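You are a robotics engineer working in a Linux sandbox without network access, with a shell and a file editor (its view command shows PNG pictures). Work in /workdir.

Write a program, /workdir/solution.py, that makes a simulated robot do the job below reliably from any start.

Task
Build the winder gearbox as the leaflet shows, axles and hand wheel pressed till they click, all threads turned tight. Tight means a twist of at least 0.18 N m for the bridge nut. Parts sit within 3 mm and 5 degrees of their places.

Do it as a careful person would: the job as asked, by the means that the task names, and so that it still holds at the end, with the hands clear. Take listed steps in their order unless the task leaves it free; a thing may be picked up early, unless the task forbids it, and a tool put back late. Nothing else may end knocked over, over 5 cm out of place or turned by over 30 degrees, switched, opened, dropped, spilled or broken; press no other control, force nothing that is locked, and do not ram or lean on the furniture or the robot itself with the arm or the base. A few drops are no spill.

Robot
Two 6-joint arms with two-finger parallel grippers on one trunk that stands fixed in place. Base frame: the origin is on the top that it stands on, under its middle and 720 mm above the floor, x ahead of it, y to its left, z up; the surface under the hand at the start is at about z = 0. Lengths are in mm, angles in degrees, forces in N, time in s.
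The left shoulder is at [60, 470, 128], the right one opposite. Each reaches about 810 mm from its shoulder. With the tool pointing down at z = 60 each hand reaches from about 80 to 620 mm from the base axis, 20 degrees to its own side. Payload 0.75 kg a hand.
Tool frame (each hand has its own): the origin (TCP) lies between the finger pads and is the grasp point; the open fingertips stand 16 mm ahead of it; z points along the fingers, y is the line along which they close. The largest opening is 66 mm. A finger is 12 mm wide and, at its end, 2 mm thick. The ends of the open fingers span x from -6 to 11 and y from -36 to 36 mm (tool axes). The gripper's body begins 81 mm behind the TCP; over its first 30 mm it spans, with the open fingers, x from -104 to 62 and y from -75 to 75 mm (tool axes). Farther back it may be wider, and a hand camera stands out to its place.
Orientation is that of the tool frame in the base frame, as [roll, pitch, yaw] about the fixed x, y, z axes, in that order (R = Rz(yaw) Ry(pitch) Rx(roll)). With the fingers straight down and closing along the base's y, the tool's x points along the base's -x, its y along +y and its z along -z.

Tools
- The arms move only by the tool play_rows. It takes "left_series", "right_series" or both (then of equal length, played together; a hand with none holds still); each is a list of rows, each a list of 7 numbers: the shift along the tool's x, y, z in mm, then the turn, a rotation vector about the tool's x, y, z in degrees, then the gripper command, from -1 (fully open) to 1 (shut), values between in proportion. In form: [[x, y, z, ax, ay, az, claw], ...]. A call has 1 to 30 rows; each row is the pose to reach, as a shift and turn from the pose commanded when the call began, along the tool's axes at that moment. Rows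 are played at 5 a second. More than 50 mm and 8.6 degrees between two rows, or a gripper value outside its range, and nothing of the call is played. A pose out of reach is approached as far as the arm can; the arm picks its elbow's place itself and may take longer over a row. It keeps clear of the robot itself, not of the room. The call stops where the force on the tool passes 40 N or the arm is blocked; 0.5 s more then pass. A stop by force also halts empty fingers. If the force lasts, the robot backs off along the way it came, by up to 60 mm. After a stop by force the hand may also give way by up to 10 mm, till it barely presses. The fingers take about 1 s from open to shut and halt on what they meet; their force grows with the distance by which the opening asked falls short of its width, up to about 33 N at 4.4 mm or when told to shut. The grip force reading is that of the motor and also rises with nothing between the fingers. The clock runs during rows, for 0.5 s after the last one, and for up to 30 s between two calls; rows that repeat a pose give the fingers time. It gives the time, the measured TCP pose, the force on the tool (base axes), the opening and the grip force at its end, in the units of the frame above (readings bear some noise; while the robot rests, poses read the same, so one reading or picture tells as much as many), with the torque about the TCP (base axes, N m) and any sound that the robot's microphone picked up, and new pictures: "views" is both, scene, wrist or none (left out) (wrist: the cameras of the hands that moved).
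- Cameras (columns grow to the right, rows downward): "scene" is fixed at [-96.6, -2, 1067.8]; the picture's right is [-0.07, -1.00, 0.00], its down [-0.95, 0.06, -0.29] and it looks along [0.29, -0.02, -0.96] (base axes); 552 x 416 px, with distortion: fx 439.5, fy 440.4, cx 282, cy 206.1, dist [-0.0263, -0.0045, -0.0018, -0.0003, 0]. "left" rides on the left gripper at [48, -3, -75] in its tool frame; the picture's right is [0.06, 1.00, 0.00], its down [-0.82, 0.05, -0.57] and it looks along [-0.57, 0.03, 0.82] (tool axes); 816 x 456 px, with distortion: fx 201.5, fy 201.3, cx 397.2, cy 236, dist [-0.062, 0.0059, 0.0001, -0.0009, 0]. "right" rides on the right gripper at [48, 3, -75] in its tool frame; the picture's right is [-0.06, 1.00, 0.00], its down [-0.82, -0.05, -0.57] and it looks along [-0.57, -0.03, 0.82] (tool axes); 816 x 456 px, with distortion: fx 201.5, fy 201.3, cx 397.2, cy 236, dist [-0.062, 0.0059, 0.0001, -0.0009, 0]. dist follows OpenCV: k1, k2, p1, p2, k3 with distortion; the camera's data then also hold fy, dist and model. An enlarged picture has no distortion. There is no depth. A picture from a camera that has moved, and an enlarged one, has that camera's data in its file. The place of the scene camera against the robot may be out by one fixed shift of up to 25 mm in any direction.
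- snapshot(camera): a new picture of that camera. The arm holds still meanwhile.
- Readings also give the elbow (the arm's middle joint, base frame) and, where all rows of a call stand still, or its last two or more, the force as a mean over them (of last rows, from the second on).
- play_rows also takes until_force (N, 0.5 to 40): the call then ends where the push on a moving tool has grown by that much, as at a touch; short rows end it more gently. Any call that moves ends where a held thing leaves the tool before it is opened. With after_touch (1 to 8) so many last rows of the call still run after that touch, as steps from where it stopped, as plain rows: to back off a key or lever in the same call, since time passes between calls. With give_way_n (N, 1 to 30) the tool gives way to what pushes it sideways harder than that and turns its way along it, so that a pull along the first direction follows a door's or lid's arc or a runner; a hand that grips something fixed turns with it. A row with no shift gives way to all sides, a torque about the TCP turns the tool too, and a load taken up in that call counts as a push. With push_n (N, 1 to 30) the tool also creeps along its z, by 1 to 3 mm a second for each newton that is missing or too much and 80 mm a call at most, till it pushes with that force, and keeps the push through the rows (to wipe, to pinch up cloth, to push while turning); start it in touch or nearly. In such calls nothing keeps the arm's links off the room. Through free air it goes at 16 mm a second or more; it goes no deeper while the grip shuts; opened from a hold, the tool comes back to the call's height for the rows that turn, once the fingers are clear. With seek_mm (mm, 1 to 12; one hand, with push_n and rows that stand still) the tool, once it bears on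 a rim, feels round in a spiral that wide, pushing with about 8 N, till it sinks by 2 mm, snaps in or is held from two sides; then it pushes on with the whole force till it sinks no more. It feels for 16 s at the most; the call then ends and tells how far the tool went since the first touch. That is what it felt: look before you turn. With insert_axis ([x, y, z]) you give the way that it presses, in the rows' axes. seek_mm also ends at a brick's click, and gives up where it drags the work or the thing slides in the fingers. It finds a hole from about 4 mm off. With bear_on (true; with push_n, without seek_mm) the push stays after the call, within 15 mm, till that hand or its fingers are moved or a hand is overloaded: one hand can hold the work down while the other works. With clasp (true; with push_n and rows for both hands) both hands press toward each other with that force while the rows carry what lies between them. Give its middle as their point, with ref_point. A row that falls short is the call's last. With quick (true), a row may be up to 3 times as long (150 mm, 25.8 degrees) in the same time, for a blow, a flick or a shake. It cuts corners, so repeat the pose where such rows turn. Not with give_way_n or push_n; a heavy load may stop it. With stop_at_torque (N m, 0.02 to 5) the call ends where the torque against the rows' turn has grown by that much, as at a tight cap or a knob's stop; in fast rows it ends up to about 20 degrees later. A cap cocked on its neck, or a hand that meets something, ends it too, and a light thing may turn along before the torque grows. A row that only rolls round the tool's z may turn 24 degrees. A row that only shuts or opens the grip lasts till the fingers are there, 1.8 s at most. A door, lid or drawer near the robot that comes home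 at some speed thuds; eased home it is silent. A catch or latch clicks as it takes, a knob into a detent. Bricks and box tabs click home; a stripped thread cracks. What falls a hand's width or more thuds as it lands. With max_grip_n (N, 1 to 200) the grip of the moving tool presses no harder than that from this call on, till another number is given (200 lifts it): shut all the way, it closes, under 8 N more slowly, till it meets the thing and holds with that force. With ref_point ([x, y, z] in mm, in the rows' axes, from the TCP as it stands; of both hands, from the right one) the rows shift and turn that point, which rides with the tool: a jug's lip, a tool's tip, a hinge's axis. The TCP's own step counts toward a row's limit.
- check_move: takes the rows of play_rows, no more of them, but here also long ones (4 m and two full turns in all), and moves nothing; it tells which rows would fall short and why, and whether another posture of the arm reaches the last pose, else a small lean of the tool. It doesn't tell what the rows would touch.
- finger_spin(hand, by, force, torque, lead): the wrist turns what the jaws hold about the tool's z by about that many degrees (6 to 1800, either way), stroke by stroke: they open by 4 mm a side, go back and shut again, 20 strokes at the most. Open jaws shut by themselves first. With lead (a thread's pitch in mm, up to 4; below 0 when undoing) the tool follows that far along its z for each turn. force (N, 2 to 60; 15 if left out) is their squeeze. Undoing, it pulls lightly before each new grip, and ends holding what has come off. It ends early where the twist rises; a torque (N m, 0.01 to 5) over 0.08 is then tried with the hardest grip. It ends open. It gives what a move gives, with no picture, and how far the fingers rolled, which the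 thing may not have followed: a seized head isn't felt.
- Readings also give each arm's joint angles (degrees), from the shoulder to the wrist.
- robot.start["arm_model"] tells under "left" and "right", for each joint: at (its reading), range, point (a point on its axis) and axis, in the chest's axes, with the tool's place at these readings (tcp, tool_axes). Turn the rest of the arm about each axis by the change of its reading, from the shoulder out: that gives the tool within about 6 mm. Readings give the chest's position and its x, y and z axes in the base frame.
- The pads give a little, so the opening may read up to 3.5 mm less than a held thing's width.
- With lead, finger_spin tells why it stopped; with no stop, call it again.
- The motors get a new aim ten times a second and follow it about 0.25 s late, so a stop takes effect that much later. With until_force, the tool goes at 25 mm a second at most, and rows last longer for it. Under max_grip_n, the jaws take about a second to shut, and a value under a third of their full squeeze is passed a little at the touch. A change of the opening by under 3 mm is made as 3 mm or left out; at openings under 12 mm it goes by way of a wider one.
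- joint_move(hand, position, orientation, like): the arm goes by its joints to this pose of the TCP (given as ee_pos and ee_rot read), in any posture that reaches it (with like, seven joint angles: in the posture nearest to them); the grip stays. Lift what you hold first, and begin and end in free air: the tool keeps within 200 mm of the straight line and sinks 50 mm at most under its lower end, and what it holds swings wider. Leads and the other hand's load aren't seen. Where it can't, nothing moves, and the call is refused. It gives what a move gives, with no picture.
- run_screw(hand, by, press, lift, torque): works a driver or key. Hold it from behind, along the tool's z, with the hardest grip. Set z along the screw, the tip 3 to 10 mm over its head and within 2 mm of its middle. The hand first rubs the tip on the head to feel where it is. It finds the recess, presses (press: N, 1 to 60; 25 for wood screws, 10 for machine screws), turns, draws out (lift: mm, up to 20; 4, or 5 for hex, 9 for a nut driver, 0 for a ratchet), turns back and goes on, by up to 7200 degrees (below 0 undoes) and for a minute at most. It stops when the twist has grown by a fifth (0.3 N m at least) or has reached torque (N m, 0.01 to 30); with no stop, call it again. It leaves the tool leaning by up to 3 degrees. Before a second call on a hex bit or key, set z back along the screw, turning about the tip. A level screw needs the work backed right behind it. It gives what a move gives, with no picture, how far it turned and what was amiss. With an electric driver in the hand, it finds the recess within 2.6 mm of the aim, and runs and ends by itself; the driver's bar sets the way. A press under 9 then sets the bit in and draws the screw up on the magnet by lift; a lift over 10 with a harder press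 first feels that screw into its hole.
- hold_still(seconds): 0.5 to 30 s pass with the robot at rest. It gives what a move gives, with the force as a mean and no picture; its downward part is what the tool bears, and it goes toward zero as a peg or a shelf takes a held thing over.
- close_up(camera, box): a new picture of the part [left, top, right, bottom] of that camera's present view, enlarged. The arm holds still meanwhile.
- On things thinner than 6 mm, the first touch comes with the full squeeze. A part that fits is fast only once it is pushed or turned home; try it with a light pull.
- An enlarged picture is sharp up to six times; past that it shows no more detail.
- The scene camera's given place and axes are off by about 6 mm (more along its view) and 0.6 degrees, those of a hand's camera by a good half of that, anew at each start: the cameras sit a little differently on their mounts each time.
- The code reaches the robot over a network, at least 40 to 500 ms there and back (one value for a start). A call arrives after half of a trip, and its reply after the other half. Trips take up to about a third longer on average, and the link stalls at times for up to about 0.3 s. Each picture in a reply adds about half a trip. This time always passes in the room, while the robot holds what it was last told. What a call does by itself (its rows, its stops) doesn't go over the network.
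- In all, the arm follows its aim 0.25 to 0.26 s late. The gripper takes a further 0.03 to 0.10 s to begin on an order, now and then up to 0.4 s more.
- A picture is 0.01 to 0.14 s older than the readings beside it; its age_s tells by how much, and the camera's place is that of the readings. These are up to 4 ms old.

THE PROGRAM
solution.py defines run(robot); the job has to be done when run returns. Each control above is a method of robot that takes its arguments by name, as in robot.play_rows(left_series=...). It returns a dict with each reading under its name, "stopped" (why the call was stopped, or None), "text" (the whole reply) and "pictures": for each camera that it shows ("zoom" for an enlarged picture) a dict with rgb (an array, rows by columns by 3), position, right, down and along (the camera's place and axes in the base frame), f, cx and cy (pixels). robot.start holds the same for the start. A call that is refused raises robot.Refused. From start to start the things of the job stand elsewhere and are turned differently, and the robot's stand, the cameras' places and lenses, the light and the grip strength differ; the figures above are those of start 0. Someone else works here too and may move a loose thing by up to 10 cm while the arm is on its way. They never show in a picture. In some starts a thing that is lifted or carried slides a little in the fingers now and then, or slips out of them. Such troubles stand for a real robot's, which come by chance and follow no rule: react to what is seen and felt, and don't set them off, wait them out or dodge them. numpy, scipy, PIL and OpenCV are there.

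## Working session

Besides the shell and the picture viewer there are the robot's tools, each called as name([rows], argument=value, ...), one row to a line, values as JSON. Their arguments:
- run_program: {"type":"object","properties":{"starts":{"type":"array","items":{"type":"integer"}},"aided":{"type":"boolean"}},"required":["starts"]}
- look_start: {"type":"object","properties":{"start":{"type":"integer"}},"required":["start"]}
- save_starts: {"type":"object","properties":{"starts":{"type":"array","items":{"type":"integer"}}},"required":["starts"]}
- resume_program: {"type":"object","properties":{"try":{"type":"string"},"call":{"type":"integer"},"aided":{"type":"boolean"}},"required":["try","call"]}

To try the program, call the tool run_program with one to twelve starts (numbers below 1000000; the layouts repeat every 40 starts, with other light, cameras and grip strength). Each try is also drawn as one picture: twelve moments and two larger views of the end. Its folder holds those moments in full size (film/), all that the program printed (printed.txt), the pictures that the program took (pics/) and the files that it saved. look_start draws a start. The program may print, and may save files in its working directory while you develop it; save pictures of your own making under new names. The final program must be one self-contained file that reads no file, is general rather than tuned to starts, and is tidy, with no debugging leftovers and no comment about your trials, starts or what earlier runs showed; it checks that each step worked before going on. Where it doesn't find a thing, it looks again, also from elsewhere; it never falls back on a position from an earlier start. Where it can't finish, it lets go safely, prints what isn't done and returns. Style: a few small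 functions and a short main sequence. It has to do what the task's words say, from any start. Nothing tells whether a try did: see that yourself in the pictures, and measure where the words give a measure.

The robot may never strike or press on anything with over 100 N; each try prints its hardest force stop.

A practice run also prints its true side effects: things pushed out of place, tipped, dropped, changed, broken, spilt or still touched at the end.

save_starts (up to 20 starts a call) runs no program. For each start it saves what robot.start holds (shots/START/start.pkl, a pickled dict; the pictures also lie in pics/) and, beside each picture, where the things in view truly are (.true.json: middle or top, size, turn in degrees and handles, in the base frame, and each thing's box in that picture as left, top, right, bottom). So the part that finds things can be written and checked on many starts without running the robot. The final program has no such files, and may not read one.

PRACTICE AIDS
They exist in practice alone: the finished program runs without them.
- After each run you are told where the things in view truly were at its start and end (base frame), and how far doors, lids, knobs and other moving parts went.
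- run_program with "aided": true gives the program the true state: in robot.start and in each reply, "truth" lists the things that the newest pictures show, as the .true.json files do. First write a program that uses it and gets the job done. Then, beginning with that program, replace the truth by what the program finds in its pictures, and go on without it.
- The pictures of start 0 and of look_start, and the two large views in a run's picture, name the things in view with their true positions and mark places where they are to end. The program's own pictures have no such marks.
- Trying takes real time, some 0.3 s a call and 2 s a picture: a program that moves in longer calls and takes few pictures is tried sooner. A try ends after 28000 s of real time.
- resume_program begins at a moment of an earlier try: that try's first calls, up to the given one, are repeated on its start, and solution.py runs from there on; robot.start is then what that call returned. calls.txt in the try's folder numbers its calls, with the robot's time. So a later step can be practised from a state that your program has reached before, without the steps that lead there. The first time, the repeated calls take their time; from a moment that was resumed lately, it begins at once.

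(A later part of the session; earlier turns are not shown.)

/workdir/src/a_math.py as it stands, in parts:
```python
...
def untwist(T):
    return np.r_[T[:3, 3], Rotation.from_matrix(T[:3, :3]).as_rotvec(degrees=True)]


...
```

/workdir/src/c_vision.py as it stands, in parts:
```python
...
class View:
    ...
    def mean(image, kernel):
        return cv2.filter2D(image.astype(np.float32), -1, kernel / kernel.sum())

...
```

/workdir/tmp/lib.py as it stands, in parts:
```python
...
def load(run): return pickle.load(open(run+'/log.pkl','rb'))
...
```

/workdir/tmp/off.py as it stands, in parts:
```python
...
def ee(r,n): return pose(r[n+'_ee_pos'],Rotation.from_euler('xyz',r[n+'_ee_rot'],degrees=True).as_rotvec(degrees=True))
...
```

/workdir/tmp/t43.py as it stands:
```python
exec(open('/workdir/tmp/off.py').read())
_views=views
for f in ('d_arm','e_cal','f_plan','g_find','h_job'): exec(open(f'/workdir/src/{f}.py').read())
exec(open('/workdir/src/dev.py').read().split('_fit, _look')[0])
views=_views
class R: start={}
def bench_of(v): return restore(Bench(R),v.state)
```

```bash
cd /workdir; cat > tmp/t65.py <<'EOF'
exec(open('/workdir/tmp/t43.py').read())
import re
A=[]
for s in (1,2,4,5,6,7,8):
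    run=f'048_start{s}'; L=pickle.load(open(f'/workdir/runs/{run}/log.pkl','rb')); out=open(f'/workdir/runs/{run}/out.txt').read()
    for m in re.finditer(r'\[(\d+)\] gripped',out):
        n=int(m[1]); c,k,r=L[n]; nm='left' if 'left_series' in k else 'right'
        d=untwist(inv(ee(L[n-1][2],nm))@ee(r,nm)); d2=(ee(L[n+1][2],nm)-ee(r,nm))[:3,3]@ee(r,nm)[:3,:3]
        mv=re.findall(r'move ([a-z ]+) \[.*?\((-?\d+),',out[:m.start()])[-1]
        h=re.search(r'held (\S+) (\S+) \[(.*?)\] \[(.*?)\]',out[m.end():]); 
        if not h: continue
        v=np.array(h[4].split(),float); A.append(np.r_[d[:3],v,mv[0]=='axle'])
        if norm(v)>1.4 or norm(d[[0,2]])>1.2: print(s,n,mv,'grip',d[:3].round(1),'lift',d2.round(1),'seen',v.round(1),h[1],h[2])
A=np.array(A); print(len(A),A.mean(0),A.std(0)); B=A[(A[:,6]==0)&(abs(A[:,5])<4)]; print(np.corrcoef(B[:,0],B[:,3])[0,1],np.corrcoef(B[:,2],B[:,5])[0,1],B.mean(0),B.std(0))
EOF
python3 tmp/t65.py
```

```text
1 85 ('axle', '0') grip [0.1 0.  0.1] lift [  2.    0.5 -22.2] seen [ 5.2 -0.1 -2.4] 0.55 0.69
1 167 ('axle', '16') grip [0.1 0.2 0.2] lift [ -6.3   1.  -21.7] seen [-3.1  0.7  7.4] 0.54 0.54
1 269 ('axle', '8') grip [ 0.2 -0.1  1.2] lift [ -1.2   0.7 -21.4] seen [-0.2 -0.  -0.1] 0.62 0.62
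1 300 ('axle', '0') grip [ 0.2 -0.5  0.5] lift [  0.8   0.4 -20. ] seen [ 3.1 -0.5 -9. ] 0.53 0.59
2 116 ('axle', '24') grip [ 0.2 -0.4  1.2] lift [-10.    1.9 -21.3] seen [-4.5 -0.   2.2] 0.50 0.61
2 604 ('pillar', '0') grip [0.2 0.2 2.1] lift [ -0.2  -0.7 -18.7] seen [-0.3 -0.1 -0.2] 0.87 0.87
2 639 ('bridge', '8') grip [1.3 0.3 2.9] lift [ -0.8  -0.2 -16.8] seen [-1.7 -0.3 -2.7] 0.56 0.87
2 662 ('nut', '0') grip [0.2 1.1 0.7] lift [ -1.3   0.9 -23.4] seen [ 1.5 -0.3 -5.2] 0.34 0.49
2 894 ('nut', '0') grip [0.9 0.2 1. ] lift [ -1.8   0.5 -22.3] seen [-0.6 -0.  -0.5] 0.85 0.85
4 127 ('axle', '-8') grip [-0.4 -0.   0.2] lift [  4.3   0.3 -22. ] seen [-1.9  0.2  8.3] 0.51 0.52
4 194 ('axle', '-8') grip [-0.1 -0.3  0.1] lift [  4.9   1.8 -21.6] seen [-2.5  0.1  9.2] 0.49 0.53
4 263 ('axle', '0') grip [-0.1 -0.7  0.6] lift [  2.6   0.8 -22. ] seen [ 3.3 -0.1 -0.8] 0.53 0.56
5 73 ('axle', '24') grip [0.2 0.1 0.4] lift [ -8.9   0.6 -18.7] seen [-3.6  0.1  0.6] 0.55 0.75
5 537 ('output gear', '0') grip [0.  0.5 0.2] lift [ -3.   -0.2 -23.5] seen [1.1 0.1 1.2] 0.34 0.40
5 777 ('pillar', '0') grip [0.8 0.  1. ] lift [ -1.1  -0.3 -21.7] seen [-0.4 -0.1 -0.2] 0.84 0.84
5 835 ('bridge', '8') grip [0.3 0.2 1.6] lift [ -2.3   0.1 -18.2] seen [-0.5  0.  -0.9] 1.03 1.03
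5 927 ('nut', '0') grip [ 0.9 -0.2  0.9] lift [ -0.    0.8 -22.9] seen [-0.6 -0.  -0.6] 0.90 0.90
5 1026 ('hand wheel', '0') grip [ 0.2 -0.3  1.8] lift [ -0.4   1.4 -20.6] seen [-0.2  0.1 -0.5] 0.87 0.87
6 75 ('axle', '0') grip [0.5 0.  1.3] lift [  0.6   1.9 -20.1] seen [-0.2 -0.1 -0.1] 0.49 0.49
6 195 ('short spacer', '0') grip [ 0.6 -0.   1.2] lift [ -0.1   1.3 -22.7] seen [-3.8  0.1  5.8] 0.32 0.50
6 289 ('input gear', '0') grip [0.1 0.1 1.3] lift [  0.2   0.4 -23.4] seen [-0.4 -0.2 -0.4] 0.77 0.77
6 599 ('nut', '0') grip [0.8 0.3 1.3] lift [  0.6   0.8 -18.9] seen [-0.6 -0.1 -0.5] 0.79 0.79
7 177 ('axle', '24') grip [0.1 0.1 0.3] lift [-10.4  -2.2 -19.3] seen [-2.7 -0.1 -0.9] 0.47 0.58
7 723 ('pillar', '0') grip [ 0.6 -0.5  0.6] lift [ -1.8  -1.2 -22.8] seen [ 0.5  0.3 -3.2] 0.82 0.84
7 834 ('nut', '0') grip [ 1.8 -1.1  0.9] lift [ -0.7  -2.3 -21.6] seen [-1.7  0.  -0.5] 0.26 0.69
8 73 ('axle', '24') grip [-0.5 -0.7  0.2] lift [ -9.4   0.9 -20.4] seen [-3.4  0.2  2. ] 0.45 0.55
8 106 ('axle', '24') grip [ 2.6 -1.3  2. ] lift [ -9.3   2.  -20.2] seen [-5.5  0.   0.3] 0.24 0.56
8 181 ('axle', '0') grip [-0.9  0.   0.8] lift [  1.   -0.9 -21.3] seen [-0.   0.  -0.2] 0.69 0.69
8 290 ('long spacer', '0') grip [0.4 0.1 1.2] lift [  0.1  -0.2 -19.2] seen [-0.2 -0.2 -0.2] 0.89 0.89
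8 620 ('pillar', '0') grip [ 0.6 -0.1  1.4] lift [  0.    0.7 -19.4] seen [-0.2 -0.1 -0.3] 0.88 0.88
122 [ 0.2   0.02  0.52 -0.26 -0.04 -0.02  0.31] [0.42 0.42 0.48 1.2  0.13 1.79 0.46]
-0.7613733360625431 -0.5341388229002842 [ 0.24  0.05  0.52 -0.13 -0.05 -0.22  0.  ] [0.34 0.39 0.51 0.41 0.11 0.51 0.  ]
```

```bash
cd /workdir && wc -l src/*.py && cat src/a_math.py src/b_shapes.py
```

```text
  116 src/a_math.py
  166 src/b_shapes.py
  153 src/c_vision.py
  218 src/d_arm.py
   78 src/dev.py
   71 src/e_cal.py
  108 src/f_plan.py
  184 src/g_find.py
  405 src/h_job.py
    6 src/x_exp.py
 1505 total
from collections import namedtuple
from itertools import combinations, product

import cv2
import numpy as np
from numpy.linalg import inv, norm
from scipy.ndimage import gaussian_filter1d
from scipy.optimize import least_squares
from scipy.spatial.transform import Rotation

UP = np.array([0.0, 0.0, 1.0])

# ---------------------------------------------------------------- poses (mm, degrees)


def pose(place=(0, 0, 0), turn=(0, 0, 0)):
    """A 4 x 4 pose from a place and a rotation vector."""
    T = np.eye(4)
    T[:3, :3] = cv2.Rodrigues(np.radians(np.array(turn, float)))[0]
    T[:3, 3] = place
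    return T


def shift(x, y, z):
    return pose((x, y, z))


def spin(axis, angle):
    return pose(turn=np.eye(3)[axis] * angle)


def twist(x):
    return pose(x[:3], x[3:6])


def untwist(T):
    return np.r_[T[:3, 3], Rotation.from_matrix(T[:3, :3]).as_rotvec(degrees=True)]


def carry(T, points):
    return np.asarray(points, float) @ T[:3, :3].T + T[:3, 3]


def unit(v):
    return v / (norm(v, axis=-1, keepdims=True) + 1e-12)


def heading(v):
    return np.degrees(np.arctan2(v[1], v[0]))


def wrap(angle):
    return (angle + 180) % 360 - 180


def downward(place, yaw, lean=0):
    """Fingers down, the camera on the side `yaw`; `lean` tips the fingers away from it."""
    return pose(place, (0, 0, yaw)) @ spin(0, 180) @ spin(1, -lean)


# ---------------------------------------------------------------- arm geometry

SHOULDER = np.array([60.0, 470.0, 128.0])
UPPER_ARM, FOREARM, HAND = np.hypot(300, 60), 300.0, 199.7
CRANK = np.degrees(np.arctan2(60, 300))
STIFFNESS = np.array([0.75, 4.4, 4.0, 0.18, 0.65, 0.18])  # N m per degree
FRICTION = np.array([0.35, 0.65, 0.6, 0.2, 0.2, 0.35])  # degrees that a joint trails its aim
MOUNT = {1: twist([47.6, -2.9, -74.1, -28.07, -26.45, 83.63]),
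         -1: twist([48.0, 3.05, -74.7, -26.86, -28.53, 90.21])}


def links(q, side):
    """The frames after each joint: waist, shoulder, elbow, forearm roll, wrist pitch, tool roll."""
    frames = [pose(SHOULDER * [1, side, 1], (0, 0, q[0]))]
    for step in (spin(1, q[1]), pose((60, 0, 300), (0, q[2] - 90, 0)),
                 pose((FOREARM, 0, 0), (q[3], 0, 0)), spin(1, q[4]),
                 spin(1, 90) @ pose((0, 0, HAND), (0, 0, q[5]))):
        frames.append(frames[-1] @ step)
    return frames


def tool_at(q, side):
    return links(q, side)[-1]


def wrist_of(T, side):
    return T[:3, 3] - HAND * T[:3, 2] - SHOULDER * [1, side, 1]


def joints_for(T, side):
    wrist = wrist_of(T, side)
    span = norm(wrist)

    def corner(a, b, c):
        return np.degrees(np.arccos(np.clip((a * a + b * b - c * c) / (2 * a * b), -1, 1)))

    waist = heading(wrist)
    shoulder = heading((wrist[2], norm(wrist[:2]))) - corner(UPPER_ARM, span, FOREARM) - CRANK
    elbow = 180 - corner(UPPER_ARM, FOREARM, span) + CRANK
    rest = inv(spin(2, waist) @ spin(1, shoulder + elbow - 90)) @ T @ spin(1, -90)
    return np.r_[waist, shoulder, elbow, Rotation.from_matrix(rest[:3, :3]).as_euler("XYX", degrees=True)]


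def sag(q):
    """How far each motor's aim must lead its joint to bear the arm's weight."""
    waist, *_, tool = links(q, 1)
    out, across = tool[:3, 2] @ waist[:3, :2]
    upper, fore = np.sin(np.radians(q[1] + CRANK)), np.sin(np.radians(q[1] + q[2]))
    return np.array([0, -0.45 * upper - 0.9 * fore - 0.3 * out, -0.63 * fore - 0.2 * out,
                     0.6 * across, -0.25 * out, 0])


def levers(q, side, point):
    """Which way and how far this point moves for a degree of each joint."""
    return np.radians([np.cross(frame[:3, axis], point - frame[:3, 3])
                       for frame, axis in zip(links(q, side), (2, 1, 1, 0, 1, 2))])


# ---------------------------------------------------------------- shapes

Tier = namedtuple("Tier", "foot top radius bevel teeth", defaults=(0, None))


def strokes(corners, spacing=1.0):
    """Points along a chain of corners, each with its direction, as rows of six."""
    corners = np.asarray(corners, float)
    rows = []
    for a, b in zip(corners, corners[1:]):
        count = max(1, round(norm(b - a) / spacing))
        rows += [np.r_[a + (b - a) * (i + 0.5) / count, unit(b - a)] for i in range(count)]
    return np.array(rows)


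def circle(radius, z, x=0.0):
    a = np.linspace(0, 2 * np.pi, int(20 + 3 * radius), endpoint=False)
    return np.c_[x + radius * np.cos(a), radius * np.sin(a), z + 0 * a, -np.sin(a), np.cos(a), 0 * a]


def toothed(count, flank, z):
    """The rim of a toothed face; `flank` runs from a tooth's middle to the gap, as (pitches, radius)."""
    tooth = [(-s, r) for s, r in flank[:0:-1]] + list(flank)
    rims = [[(r * np.cos(2 * np.pi * (i + s) / count), r * np.sin(2 * np.pi * (i + s) / count), z)
             for s, r in tooth] for i in range(count)]
    return np.vstack([strokes(rim, 2) for rim in rims])


class Turned:
    """A round part standing on its foot: tiers about a bore with a bevelled mouth."""

    def __init__(self, *tiers, bore=0.0, mouth=0.0):
        self.tiers, self.bore = tiers, bore + mouth
        self.height, self.radius = tiers[-1].top, max(tier.radius for tier in tiers)
        self.half = np.array([self.radius, self.radius, self.height / 2])
        self.face = max(tiers, key=lambda tier: tier.radius).top
        self.patch = circle((bore + tiers[-1].radius) / 2, self.height)[:, :3]
        teeth = [tier.teeth[0] for tier in tiers if tier.teeth]
        self.turns = np.arange(0, 360 / min(teeth), 90 / max(teeth)) if teeth else [0]
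        rims = [circle(self.bore, self.height)] if bore else []
        rims += [circle(bore, self.height - mouth)] if mouth else []
        for foot, top, radius, bevel, teeth in tiers:
            if teeth:
                rims.append(toothed(*teeth, top))
            else:
                rims += [circle(radius, foot), circle(radius - bevel, top)]
                rims += [circle(radius, top - bevel)] if bevel else []
        self.rims = np.vstack(rims)

    def edges(self, eye):
        found = [self.rims]
        for tier in self.tiers:
            for side in (1, -1) if not tier.teeth else ():
                a = np.arctan2(eye[1], eye[0]) + side * np.arccos(min(1, tier.radius / norm(eye[:2])))
                x, y = tier.radius * np.cos(a), tier.radius * np.sin(a)
                found.append(strokes([(x, y, tier.foot), (x, y, tier.top - tier.bevel)], 1.5))
        return np.vstack(found)

    def gap(self, p):
        r, z = np.hypot(p[..., 0], p[..., 1]), p[..., 2]
        outside = [np.maximum(r - tier.radius, np.maximum(tier.foot - z, z - tier.top)) for tier in self.tiers]
        return np.maximum(np.min(outside, axis=0), self.bore - r if self.bore else -r - 9)


class Plate:
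    """A slab with rounded corners and circles, as (x, radius), on its top."""

    def __init__(self, length, width, foot, height, corner, circles=()):
        self.half = np.array([length, width, height]) / 2
        self.height = self.face = height
        self.patch, self.turns = circle(10, height)[:, :3], np.arange(-2.1, 2.2, 0.7)
        x, y = self.half[:2]
        sides = [strokes(ends, 3) for z in (foot, height) for s in (1, -1)
                 for ends in ([(corner - x, s * y, z), (x - corner, s * y, z)],
                              [(s * x, corner - y, z), (s * x, y - corner, z)])]
        self.rims = np.vstack(sides + [circle(radius, height, at) for at, radius in circles])

    def edges(self, eye):
        return self.rims

    def gap(self, p):
        return (abs(p - UP * self.half) - self.half).max(-1)


class Fingers:
    """Both fingers in the tool frame, at some opening."""

    def __init__(self, width):
        self.width = width

    def edges(self, eye):
        return np.vstack([strokes((chain + [0, self.width / 2, 0]) * [1, s, 1])
                          for s in (1, -1) for chain in FINGER_EDGES])

    def gap(self, p):
        x, y, back = p[..., 0], abs(p[..., 1]) - self.width / 2, TIP[2] - p[..., 2]
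        return np.max([-back, back - 100, 0.105 * back - y, y - np.interp(back, (0, 56, 96), (2, 26, 30)),
                       np.interp(back, (0, 70), (TIP[0] - 5, -29)) - x,
                       x - np.interp(back, (0, 54, 70), (TIP[0] + 5, 20, 30))], axis=0)


TIP = np.array([3.1, 0.0, 16.7])
FINGER_EDGES = TIP + [[(5, 2, 0), (10.5, 14.3, -28)], [(5, 0, 0), (-5, 0, 0)], [(-5, 0, 0), (-11.7, 1.85, -20)]]

PITCH, STUD_X, BED_TOP, AXLE_FOOT, REST_TOP = 36.35, 115.0, 16.0, 6.0, 12.0
WHEEL_TEETH = 24, [(0, 25.7), (0.075, 25.7), (0.225, 24), (0.3, 21.5), (0.5, 21.5)]
PINION_TEETH = 12, [(0, 13.7), (0.06, 13.7), (0.225, 12), (0.26, 9.5), (0.5, 9.5)]
LOBES = 12, [(0, 13), (0.3, 11.9), (0.5, 11.7)]


def tube(height):
    return Turned(Tier(0, height, 6.5, 0.4), bore=3.15, mouth=0.6)


SHAPES = {
    "bed": Plate(260, 76.1, 2.6, BED_TOP, 8, [(i * PITCH, 3) for i in range(-2, 3)]
                 + [(i * PITCH, radius) for i in (-2, 2) for radius in (14.15, 16.95)]),
    "bridge": Plate(256, 30, 0, 6, 10, [(x, 3.45) for x in (-STUD_X, -PITCH, 0, PITCH, 2 * PITCH, STUD_X)] + [(-2 * PITCH, 7.45)]),
    "rack": Plate(190, 40, 0, 24, 4), "rest": Plate(170, 46, 0, 12, 2),
    "stud": Turned(Tier(0, 62, 3, 1.2)),
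    "axle": Turned(Tier(0, 64, 3, 1.2)),
    "short spacer": tube(9), "medium spacer": tube(18), "long spacer": tube(27), "pillar": tube(48),
    "input gear": Turned(Tier(0, 8, 13.7, 0, PINION_TEETH), Tier(8, 59, 7, 0.4), Tier(59, 67, 5, 0.4),
                         bore=3.15, mouth=0.5),
    "double gear": Turned(Tier(0, 8, 25.7, 0, WHEEL_TEETH), Tier(8, 17, 13.7, 0, PINION_TEETH), bore=3.15),
    "output gear": Turned(Tier(0, 8, 25.7, 0, WHEEL_TEETH), Tier(8, 20, 15.3), bore=3.15),
    "nut": Turned(Tier(0, 4, 6.5), Tier(4, 15, 13, 0, LOBES), bore=3.15),
    "hand wheel": Turned(Tier(0, 15, 21, 2)),
}


NOWHERE = shift(0, 0, -999)


class Thing:
    """A shape at a pose; with a `base`, the pose is reckoned from that thing and rides with it."""

    def __init__(self, name, at, base=None, shape=None):
        self.name, self.at, self.base, self.shape = name, at, base, shape or SHAPES[name]
        self.step = None

    @property
    def T(self):
        return self.at if self.base is None else self.base.T @ self.at

    @T.setter
    def T(self, T):
        self.at = T if self.base is None else inv(self.base.T) @ T

    def lose(self):
        self.at, self.base, self.step = NOWHERE, None, None

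    def gap(self, points):
        """Roughly how far these points lie outside of it."""
        return self.shape.gap(carry(inv(self.T), points))

    @property
    def place(self):
        return self.T[:3, 3]

    def cage(self, margin):
        """The corners of a box round it."""
        x, y = self.shape.half[:2] + margin
        return carry(self.T, [(i * x, j * y, z) for i in (1, -1) for j in (1, -1) for z in (0, self.shape.height)])
```

```bash
cd /workdir && cat src/c_vision.py
```

```text
# ---------------------------------------------------------------- pictures


class View:
    """A picture taken from the pose T, with the fingers that stand in it."""

    def __init__(self, picture, T, fingers):
        self.rgb = picture["rgb"].astype(np.float32) + 8
        self.f = np.array([picture["f"], picture.get("fy", picture["f"])])
        self.centre = np.array([picture["cx"], picture["cy"]])
        self.T, self.fingers, self.slopes = T, fingers, {}
        self.size, self.white = np.array(self.rgb.shape[1::-1]), np.percentile(self.rgb[::4, ::4], 90, axis=(0, 1))

    def pixels(self, points, camera=None):
        p = carry(inv(self.T if camera is None else camera), points)
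        return np.clip(p[..., :2] / np.maximum(p[..., 2:], 1e-3), -9, 9) * self.f + self.centre

    def sample(self, uv, image=None):
        """Colours at an array of pixels, NaN outside the picture."""
        uv = uv.astype(np.float32)
        return cv2.remap(self.rgb if image is None else image, uv[..., 0], uv[..., 1], cv2.INTER_LINEAR,
                         borderMode=cv2.BORDER_CONSTANT, borderValue=(np.nan,) * 4)

    def plan(self, z):
        """A map of what lies at the height z round the picture's middle: its cells and their log colours."""
        ray = self.T[:3, :3] @ np.r_[(self.size / 2 - self.centre) / self.f, 1]
        cells = self.T[:3, 3] + ray * (z - self.T[2, 3]) / ray[2] + square(270)
        return cells, np.log(self.sample(self.pixels(cells)))

    def hides(self, points, screens):
        """Which points lie outside the picture, or behind the fingers or one of `screens`."""
        rays = points[:, None] + unit(self.T[:3, 3] - points)[:, None] * SIGHT_STEPS[:, None]
        hidden = (abs(self.pixels(points) / self.size - 0.5) > 0.495).any(1)
        for thing in screens:
            hidden |= (thing.gap(rays) < -0.05).any(1)
        return hidden | (self.fingers.gap(rays) < 0.3).any(1)

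    def outline(self, things, screens=()):
        """The edges of these things that should show."""
        found = [moved(thing.T, thing.shape.edges(carry(inv(thing.T), self.T[:3, 3]))) for thing in things]
        edges = np.vstack(found)
        return edges[~self.hides(edges[:, :3], {*things, *screens})]

    def across(self, edges):
        """Each edge point's pixel, the way across the edge there, and the pixels per mm."""
        uv = self.pixels(edges[:, :3])
        along = self.pixels(edges[:, :3] + 0.1 * edges[:, 3:]) - uv
        depth = carry(inv(self.T), edges[:, :3])[:, 2:]
        return uv, unit(along[:, ::-1] * [1, -1]), self.f[0] / np.maximum(depth, 10)


SIGHT_STEPS = np.r_[0.5, 1, 2, 3, np.arange(4, 60, 2), np.arange(60, 260, 5)]


def moved(T, edges):
    return np.c_[carry(T, edges[:, :3]), edges[:, 3:] @ T[:3, :3].T]


def trace(view, edges, reach):
    """Finds each edge within `reach` mm: its pixel, and the way across it, scaled to mm and by trust."""
    uv, normal, scale = view.across(edges)
    offsets = np.arange(-reach - 1, reach + 1, 0.1)
    line = uv[:, None] + (normal * scale)[:, None] * offsets[:, None]
    aside = (normal[:, ::-1] * [1, -1] * scale)[:, None]
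    colours = np.mean([view.sample(line + aside * s) for s in (-0.25, 0, 0.25)], axis=0)
    sigma = max(1.2, 10 / np.median(scale))
    slope = np.nan_to_num(norm(gaussian_filter1d(colours, sigma, axis=1, order=1), axis=2))
    contrast = np.nan_to_num(2.5 * sigma * slope / gaussian_filter1d(colours.mean(2), sigma, axis=1))
    peak = (slope >= np.roll(slope, 1, 1)) & (slope > np.roll(slope, -1, 1)) & (abs(offsets) < reach)
    merit = peak * np.minimum(contrast, 0.3) * np.exp(-(offsets / reach) ** 2)
    rows, best = np.arange(len(uv)), np.clip(merit.argmax(1), 1, len(offsets) - 2)
    a, b, c = (slope[rows, best + i] for i in (-1, 0, 1))
    offset = offsets[best] + 0.1 * np.clip((a - c) / (2 * (a - 2 * b + c) - 1e-9), -1, 1)
    trust = (merit[rows, best] > 0) * np.clip(contrast[rows, best] / 0.15 - 0.3, 0, 1)
    return uv + normal * scale * offset[:, None], normal / scale * trust[:, None]


def fit(view, T, edges, doubt, reaches=(1.5, 1.0, 0.6, 0.4)):
    """Refines the pose T of what has these edges; `doubt` is how far each freedom may be off.

    Returns the pose and the share of the edges that were met."""
    if len(edges) < 12:
        return T, 0.0
    edges, x = moved(inv(T), edges), np.zeros(6)
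    for reach in reaches:
        uv, normal = trace(view, moved(T @ twist(x), edges), reach)

        def misfit(x):
            off = view.pixels(carry(T @ twist(x), edges[:, :3])) - uv
            return np.r_[(off * normal).sum(1), 0.05 * len(edges) ** 0.5 * x / doubt]

        x = least_squares(misfit, x, loss=lambda z: lenient(z, len(edges)), f_scale=reach / 3, max_nfev=20).x
    trust = norm(normal * view.across(moved(T @ twist(x), edges))[2], axis=1)
    return T @ twist(x), np.mean(trust * (abs(misfit(x)[:-6]) < 0.25 * trust))


def lenient(z, count):
    """A loss that forgives outliers among the first `count` residuals only."""
    loss = np.array([z, np.ones_like(z), np.zeros_like(z)])
    t = 1 + z[:count]
    loss[:, :count] = np.log(t), 1 / t, -1 / t ** 2
    return loss


def match(view, edges, moves, blur):
    """How well the picture bears out these edges, shifted by each of `moves`: up to 1."""
    if len(edges) < 12:
        return np.zeros(len(moves))
    _, normal, scale = view.across(edges)
    sigma = max(0.8, round(2 * blur * np.median(scale)) / 2)
    if sigma not in view.slopes:
        smooth = cv2.GaussianBlur(np.log(view.rgb), (0, 0), sigma)
        view.slopes[sigma] = [cv2.Sobel(smooth, -1, i, 1 - i) * sigma * 0.3 for i in (1, 0)]
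    uv = view.pixels(edges[:, :3] + moves[:, None])
    gx, gy = (np.nan_to_num(view.sample(uv, slope)) for slope in view.slopes[sigma])
    across, whole = ((gx * normal[:, :1] + gy * normal[:, 1:]) ** 2).sum(2), (gx ** 2 + gy ** 2).sum(2)
    return ((2 * across - whole) / (whole + 0.08 ** 2)).mean(1)


def grid(reach, step):
    x, y = np.meshgrid(*[np.arange(-reach, reach + step / 2, step)] * 2)
    return np.c_[x.ravel(), y.ravel(), 0 * x.ravel()]


def square(reach):
    """The cells of a map."""
    count = int(reach / 1.5)
    return grid(count * 1.5, 1.5).reshape(2 * count + 1, -1, 3)


def resemblance(field, pattern):
    """How like the pattern a map is round each cell, up to 1."""
    def mean(image, kernel):
        return cv2.filter2D(image.astype(np.float32), -1, kernel / kernel.sum())

    known, filled = ~np.isnan(field), np.nan_to_num(field)
    shares, means, squares = ([mean(image, np.maximum(sign * pattern, 0)) for sign in (1, -1)]
                              for image in (known, filled, filled ** 2))
    seen = np.minimum(*shares) > 0.8
    means, squares = (np.array(sums) / np.maximum(shares, 0.5) for sums in (means, squares))
    return seen * (means[0] - means[1]) / 2 / np.sqrt(abs(squares.mean(0) - means.mean(0) ** 2) + 0.05 ** 2)


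def peaks(cells, scores, count):
    """The highest summits of a map, as (score, place)."""
    summits = np.where(scores >= cv2.dilate(scores, np.ones((11, 11))), scores, -1).ravel()
    return [(summits[i], cells.reshape(-1, 3)[i]) for i in np.argsort(-summits)[:count]]


def first(pair):
    return pair[0]
```

```bash
cd /workdir && cat src/d_arm.py
```

```text
# ---------------------------------------------------------------- one arm


class Trouble(Exception):
    """A step went wrong."""


class Arm:
    """Moves in true poses: `fault` holds the offsets of its joints and of its hand."""

    def __init__(self, robot, side, readings):
        self.robot, self.side, self.readings = robot, side, readings
        self.name = "left" if side > 0 else "right"
        self.fault, self.mount = np.zeros(12), MOUNT[side]
        self.astray, self.fingers_seen = True, False
        self.opening, self.command, self.lag, self.snaps, self.pops = 66.0, None, np.zeros(3), 0, 0

    def call(self, control, **arguments):
        try:
            reply = getattr(self.robot, control)(**arguments)
        except self.robot.Refused as refusal:
            raise Trouble(refusal) from None
        self.readings.update(reply)
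        heard = " ".join(line for line in reply["text"].split("\n") if line.startswith("heard"))
        self.snaps, self.pops = self.snaps + heard.count("snap"), self.pops + heard.count("pop")
        return reply

    @property
    def clicks(self):
        return self.snaps - self.pops

    def reading(self, key):
        return self.readings[f"{self.name}_{key}"]

    @property
    def q(self):
        turn = Rotation.from_euler("xyz", self.reading("ee_rot"), degrees=True).as_rotvec(degrees=True)
        return joints_for(pose(self.reading("ee_pos"), turn), self.side)

    @property
    def T(self):
        return self.tool(self.q, self.fault)

    @property
    def width(self):
        return self.reading("gripper_width")

    def tool(self, q, fault):
        return tool_at(q + fault[:6], self.side) @ twist(fault[6:])

    def levers(self, point):
        return levers(self.q + self.fault[:6], self.side, point)

    def aim(self, T):
        q = joints_for(T @ inv(twist(self.fault[6:])), self.side) - self.fault[:6]
        return q + sag(q)

    def jump(self, q):
        """Goes to these joint aims by the robot's own planner, which also makes the command known."""
        T = tool_at(q, self.side)
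        self.call("joint_move", hand=self.name, position=T[:3, 3].tolist(), like=self.reading("joint angles"),
                  orientation=Rotation.from_matrix(T[:3, :3]).as_euler("xyz", degrees=True).tolist())
        self.command, self.astray = q, False

    def play(self, keys, **options):
        """Plays joint aims, one a row, with more rows between those that lie too far apart."""
        aims = []
        for a, b in zip([self.command, *keys], keys):
            step = untwist(inv(tool_at(a, self.side)) @ tool_at(b, self.side))
            rows = max(norm(step[:3]) / 45, norm(step[3:]) / 8) if any(a[:5] != b[:5]) else 0
            aims += list(np.linspace(a, b, int(rows) + 2)[1:])
        for first in range(0, len(aims), 30):
            origin, batch = inv(tool_at(self.command, self.side)), aims[first:first + 30]
            rows = [[*untwist(origin @ tool_at(q, self.side)).tolist(), 1 - self.opening / 33] for q in batch]
            reply = self.call("play_rows", **{self.name + "_series": rows}, views="none", **options)
            self.command = batch[-1]
            if reply["stopped"] or "out of reach" in reply["text"]:
                self.command, self.astray = self.q + (0 if reply["stopped"] else sag(self.q)), True
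                raise Trouble(reply["stopped"] or f"the {self.name} arm does not reach")

    def travel(self, T, rest=2):
        """Goes through free air, swinging round the shoulder, the wrist the way its joints allow."""
        if self.astray:
            self.jump(self.q + sag(self.q))
        start, end, axis = self.command, self.aim(T), SHOULDER * [1, self.side, 0]
        a, b = (tool_at(q, self.side)[:3, 3] - axis for q in (start, end))
        ends = np.array([(np.radians(heading(p)), norm(p[:2]), p[2]) for p in (a, b)])
        turn = abs(end - start)
        count = int(max(norm(np.diff(ends, axis=0) * (ends[:, 1].max(), 1, 1)) / 35, turn.max() / 5,
                        turn[[0, 3, 5]].sum() / 7)) + 1
        aims = []
        for share in np.arange(1, count + 1) / count:
            angle, radius, z = ends[0] + (ends[1] - ends[0]) * share
            step = tool_at(start + (end - start) * share, self.side)
            step[:3, 3] = axis + (min(radius * np.cos(angle), max(a[0], b[0], 220)), radius * np.sin(angle), z)
            aims.append(joints_for(step, self.side))
        self.play(aims + [end] * rest)

    def glide(self, T, step=10, rest=2, **options):
        """Goes in a straight line from where the tool is, leading each joint by its friction."""
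        origin = self.T
        way = untwist(inv(origin) @ T)
        count = int(max(norm(way[:3]) / step, norm(way[3:]) / 5)) + 1
        aims = np.array([self.aim(origin @ twist(way * i / count)) for i in range(count + 1)])
        aims = list(aims[1:] + FRICTION * np.clip((aims[1:] - aims[0]) / 0.15, -1, 1))
        self.play(aims + aims[-1:] * rest, **options)

    def lower(self, T, step=5, rest=1):
        """Glides down through free air and learns how far the fingertips trail."""
        self.glide(pose(-self.lag) @ T, step, rest)
        off = carry(self.T, TIP) - carry(T, TIP)
        self.lag = np.clip(self.lag + off * (0.5, 0.5, 0.7), (-2, -2, -5), (2, 2, 5))

    def centre(self, point, target, within):
        """Aims a point of the tool at the target by the wrist alone; returns the shoulder's turn that is left to reach it.

        The joints stick and slip, so the fewer of them move, the truer is the way."""
        aims = self.q + sag(self.q)
        for _ in range(8):
            place = carry(self.T, point)
            ways = self.levers(place)[[1, 3, 4]]
            drop, *turns = np.linalg.solve(ways.T, target - place)
            off = np.abs(turns) * norm(ways[1:], axis=1)
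            P('  centre', off * np.sign(turns))
            if norm(off) < within:
                break
            aims = aims + np.r_[0, 0, 0, (turns + 0.1 * np.sign(turns)) * (off > within / 2), 0]
            self.play([aims] * 2)
        return drop

    def dip(self, point, target, depth):
        """Sinks a point of the tool past the target by the shoulder alone."""
        drop = self.centre(point, target, 0.6) + depth / norm(self.levers(target)[1])
        leads = np.r_[0, np.linspace(0.4, FRICTION[1] + drop, 7)]
        self.play([self.q + sag(self.q) + (0, lead, 0, 0, 0, 0) for lead in leads])

    def rise(self, z, rest=0):
        """Lifts the fingertips straight up to this height."""
        self.glide(pose(UP * max(15, z - carry(self.T, TIP)[2])) @ self.T, 15, rest)

    def bear(self, point, shoulder, friction):
        """Joint aims that go with this aim of the shoulder, and the force with which they bear down on a point.

        The other joints are led by just what they would yield, so that they stay stuck and drag nothing aside."""
        aims, per_newton = self.q + sag(self.q), np.degrees(self.levers(point)) @ UP / -1000 / STIFFNESS
        force = max(0, (shoulder - friction - aims[1]) / per_newton[1])
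        aims += force * per_newton
        aims[1] = shoulder
        return aims, force

    def click(self, point, most):
        """Bears down ever harder till it snaps, then takes the load off and lifts a little."""
        snaps, force = self.snaps, 0
        shoulder = max(self.command[1], (self.q + sag(self.q))[1] + FRICTION[1])
        while self.snaps == snaps and force < most and self.reading("ft_force")[2] < 33:
            shoulder += 0.35
            aims, force = self.bear(point, shoulder, FRICTION[1])
            q0 = self.q
            self.play([aims] * 3)
            P('  bear', force, self.q - q0, self.reading('ft_force'), self.reading('moment'), carry(self.T, TIP) - point)
        P('click', self.snaps - snaps, force, self.reading('ft_force'), carry(self.T, TIP) - point)

    def ease(self, point):
        """Takes the load off the way it came, and lifts by the shoulder alone."""
        start, end = self.command[1] - 2 * FRICTION[1], (self.q + sag(self.q))[1] - FRICTION[1] - 1
        q0 = self.q
        self.play([self.bear(point, shoulder, -FRICTION[1])[0] for shoulder in np.linspace(start, end, 8)])
        P('  ease', self.q - q0, self.reading('ft_force'), carry(self.T, TIP) - point)

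    def push(self, force, point):
        """Bears down on a point harder by this force, each joint led by just what it yields."""
        lead = np.degrees(self.levers(point)) @ UP * -force / 1000 / STIFFNESS
        self.play([self.command + lead * share for share in (0.5, 1, 1, 1)])

    def roll(self, angle, step, **options):
        """Turns the last joint alone to this angle; returns whether no torque stopped it."""
        angles = np.linspace(self.command[5], angle, int(abs(angle - self.command[5]) / step) + 2)[1:]
        try:
            self.play([np.r_[self.command[:5], a] for a in angles], **options)
        except Trouble as stop:
            if "torque" not in str(stop):
                raise
            return False
        return True

    def grip(self, opening, **options):
        rows = 2 + int(abs(self.width - opening) / 12)
        self.opening = opening
        self.play([self.command] * rows, **options)

    def look(self, points=None):
        """An enlarged picture that takes in these points, or all that lies below the hand."""
        T, size = self.T @ self.mount, np.array([816, 456])
        uv = np.array([(198, 5), (596, 223)])
        if points is not None:
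            p = carry(inv(T), points)
            xy = np.clip(p[:, :2] / np.maximum(p[:, 2:], 1), -2, 2)
            uv = xy * (1 + BARREL * np.minimum((xy ** 2).sum(1, keepdims=True), 3)) * FOCAL + CENTRE
        half = size / 2 * np.clip(((np.ptp(uv, axis=0) + 10) / size).max(), 1 / 6, 0.8)
        middle = np.clip((uv.min(0) + uv.max(0)) / 2, half, size - half)
        box = [int(round(edge)) for edge in (*(middle - half), *(middle + half))]
        picture = self.call("close_up", camera=self.name, box=box)["pictures"]["zoom"]
        return View(picture, T, Thing("fingers", self.T, shape=Fingers(self.width)))

    def find_fingers(self):
        """Learns how the camera sits on its mount from where it sees the fingers."""
        edges = moved(self.T, Fingers(self.width).edges(None))
        view = self.look(carry(self.T, TIP + [(x, y, 0) for x in (-25, 25) for y in (-60, 60)]))
        moves = np.array([move + UP * z for move in grid(9, 1) for z in np.arange(-15, 16, 1.5)]) @ self.T[:3, :3].T
        best = pose(moves[match(view, edges, moves, 0.7).argmax()])
        found, share = fit(view, best @ self.T @ pose(TIP), moved(best, edges), np.repeat([5, 0.2], 3), (1.5, 1, 0.7))
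        if share > 0.6:
            self.mount, self.fingers_seen = pose(TIP) @ inv(found) @ self.T @ self.mount, True


FOCAL, CENTRE, BARREL = 201.5, (397.2, 236), -0.062
```

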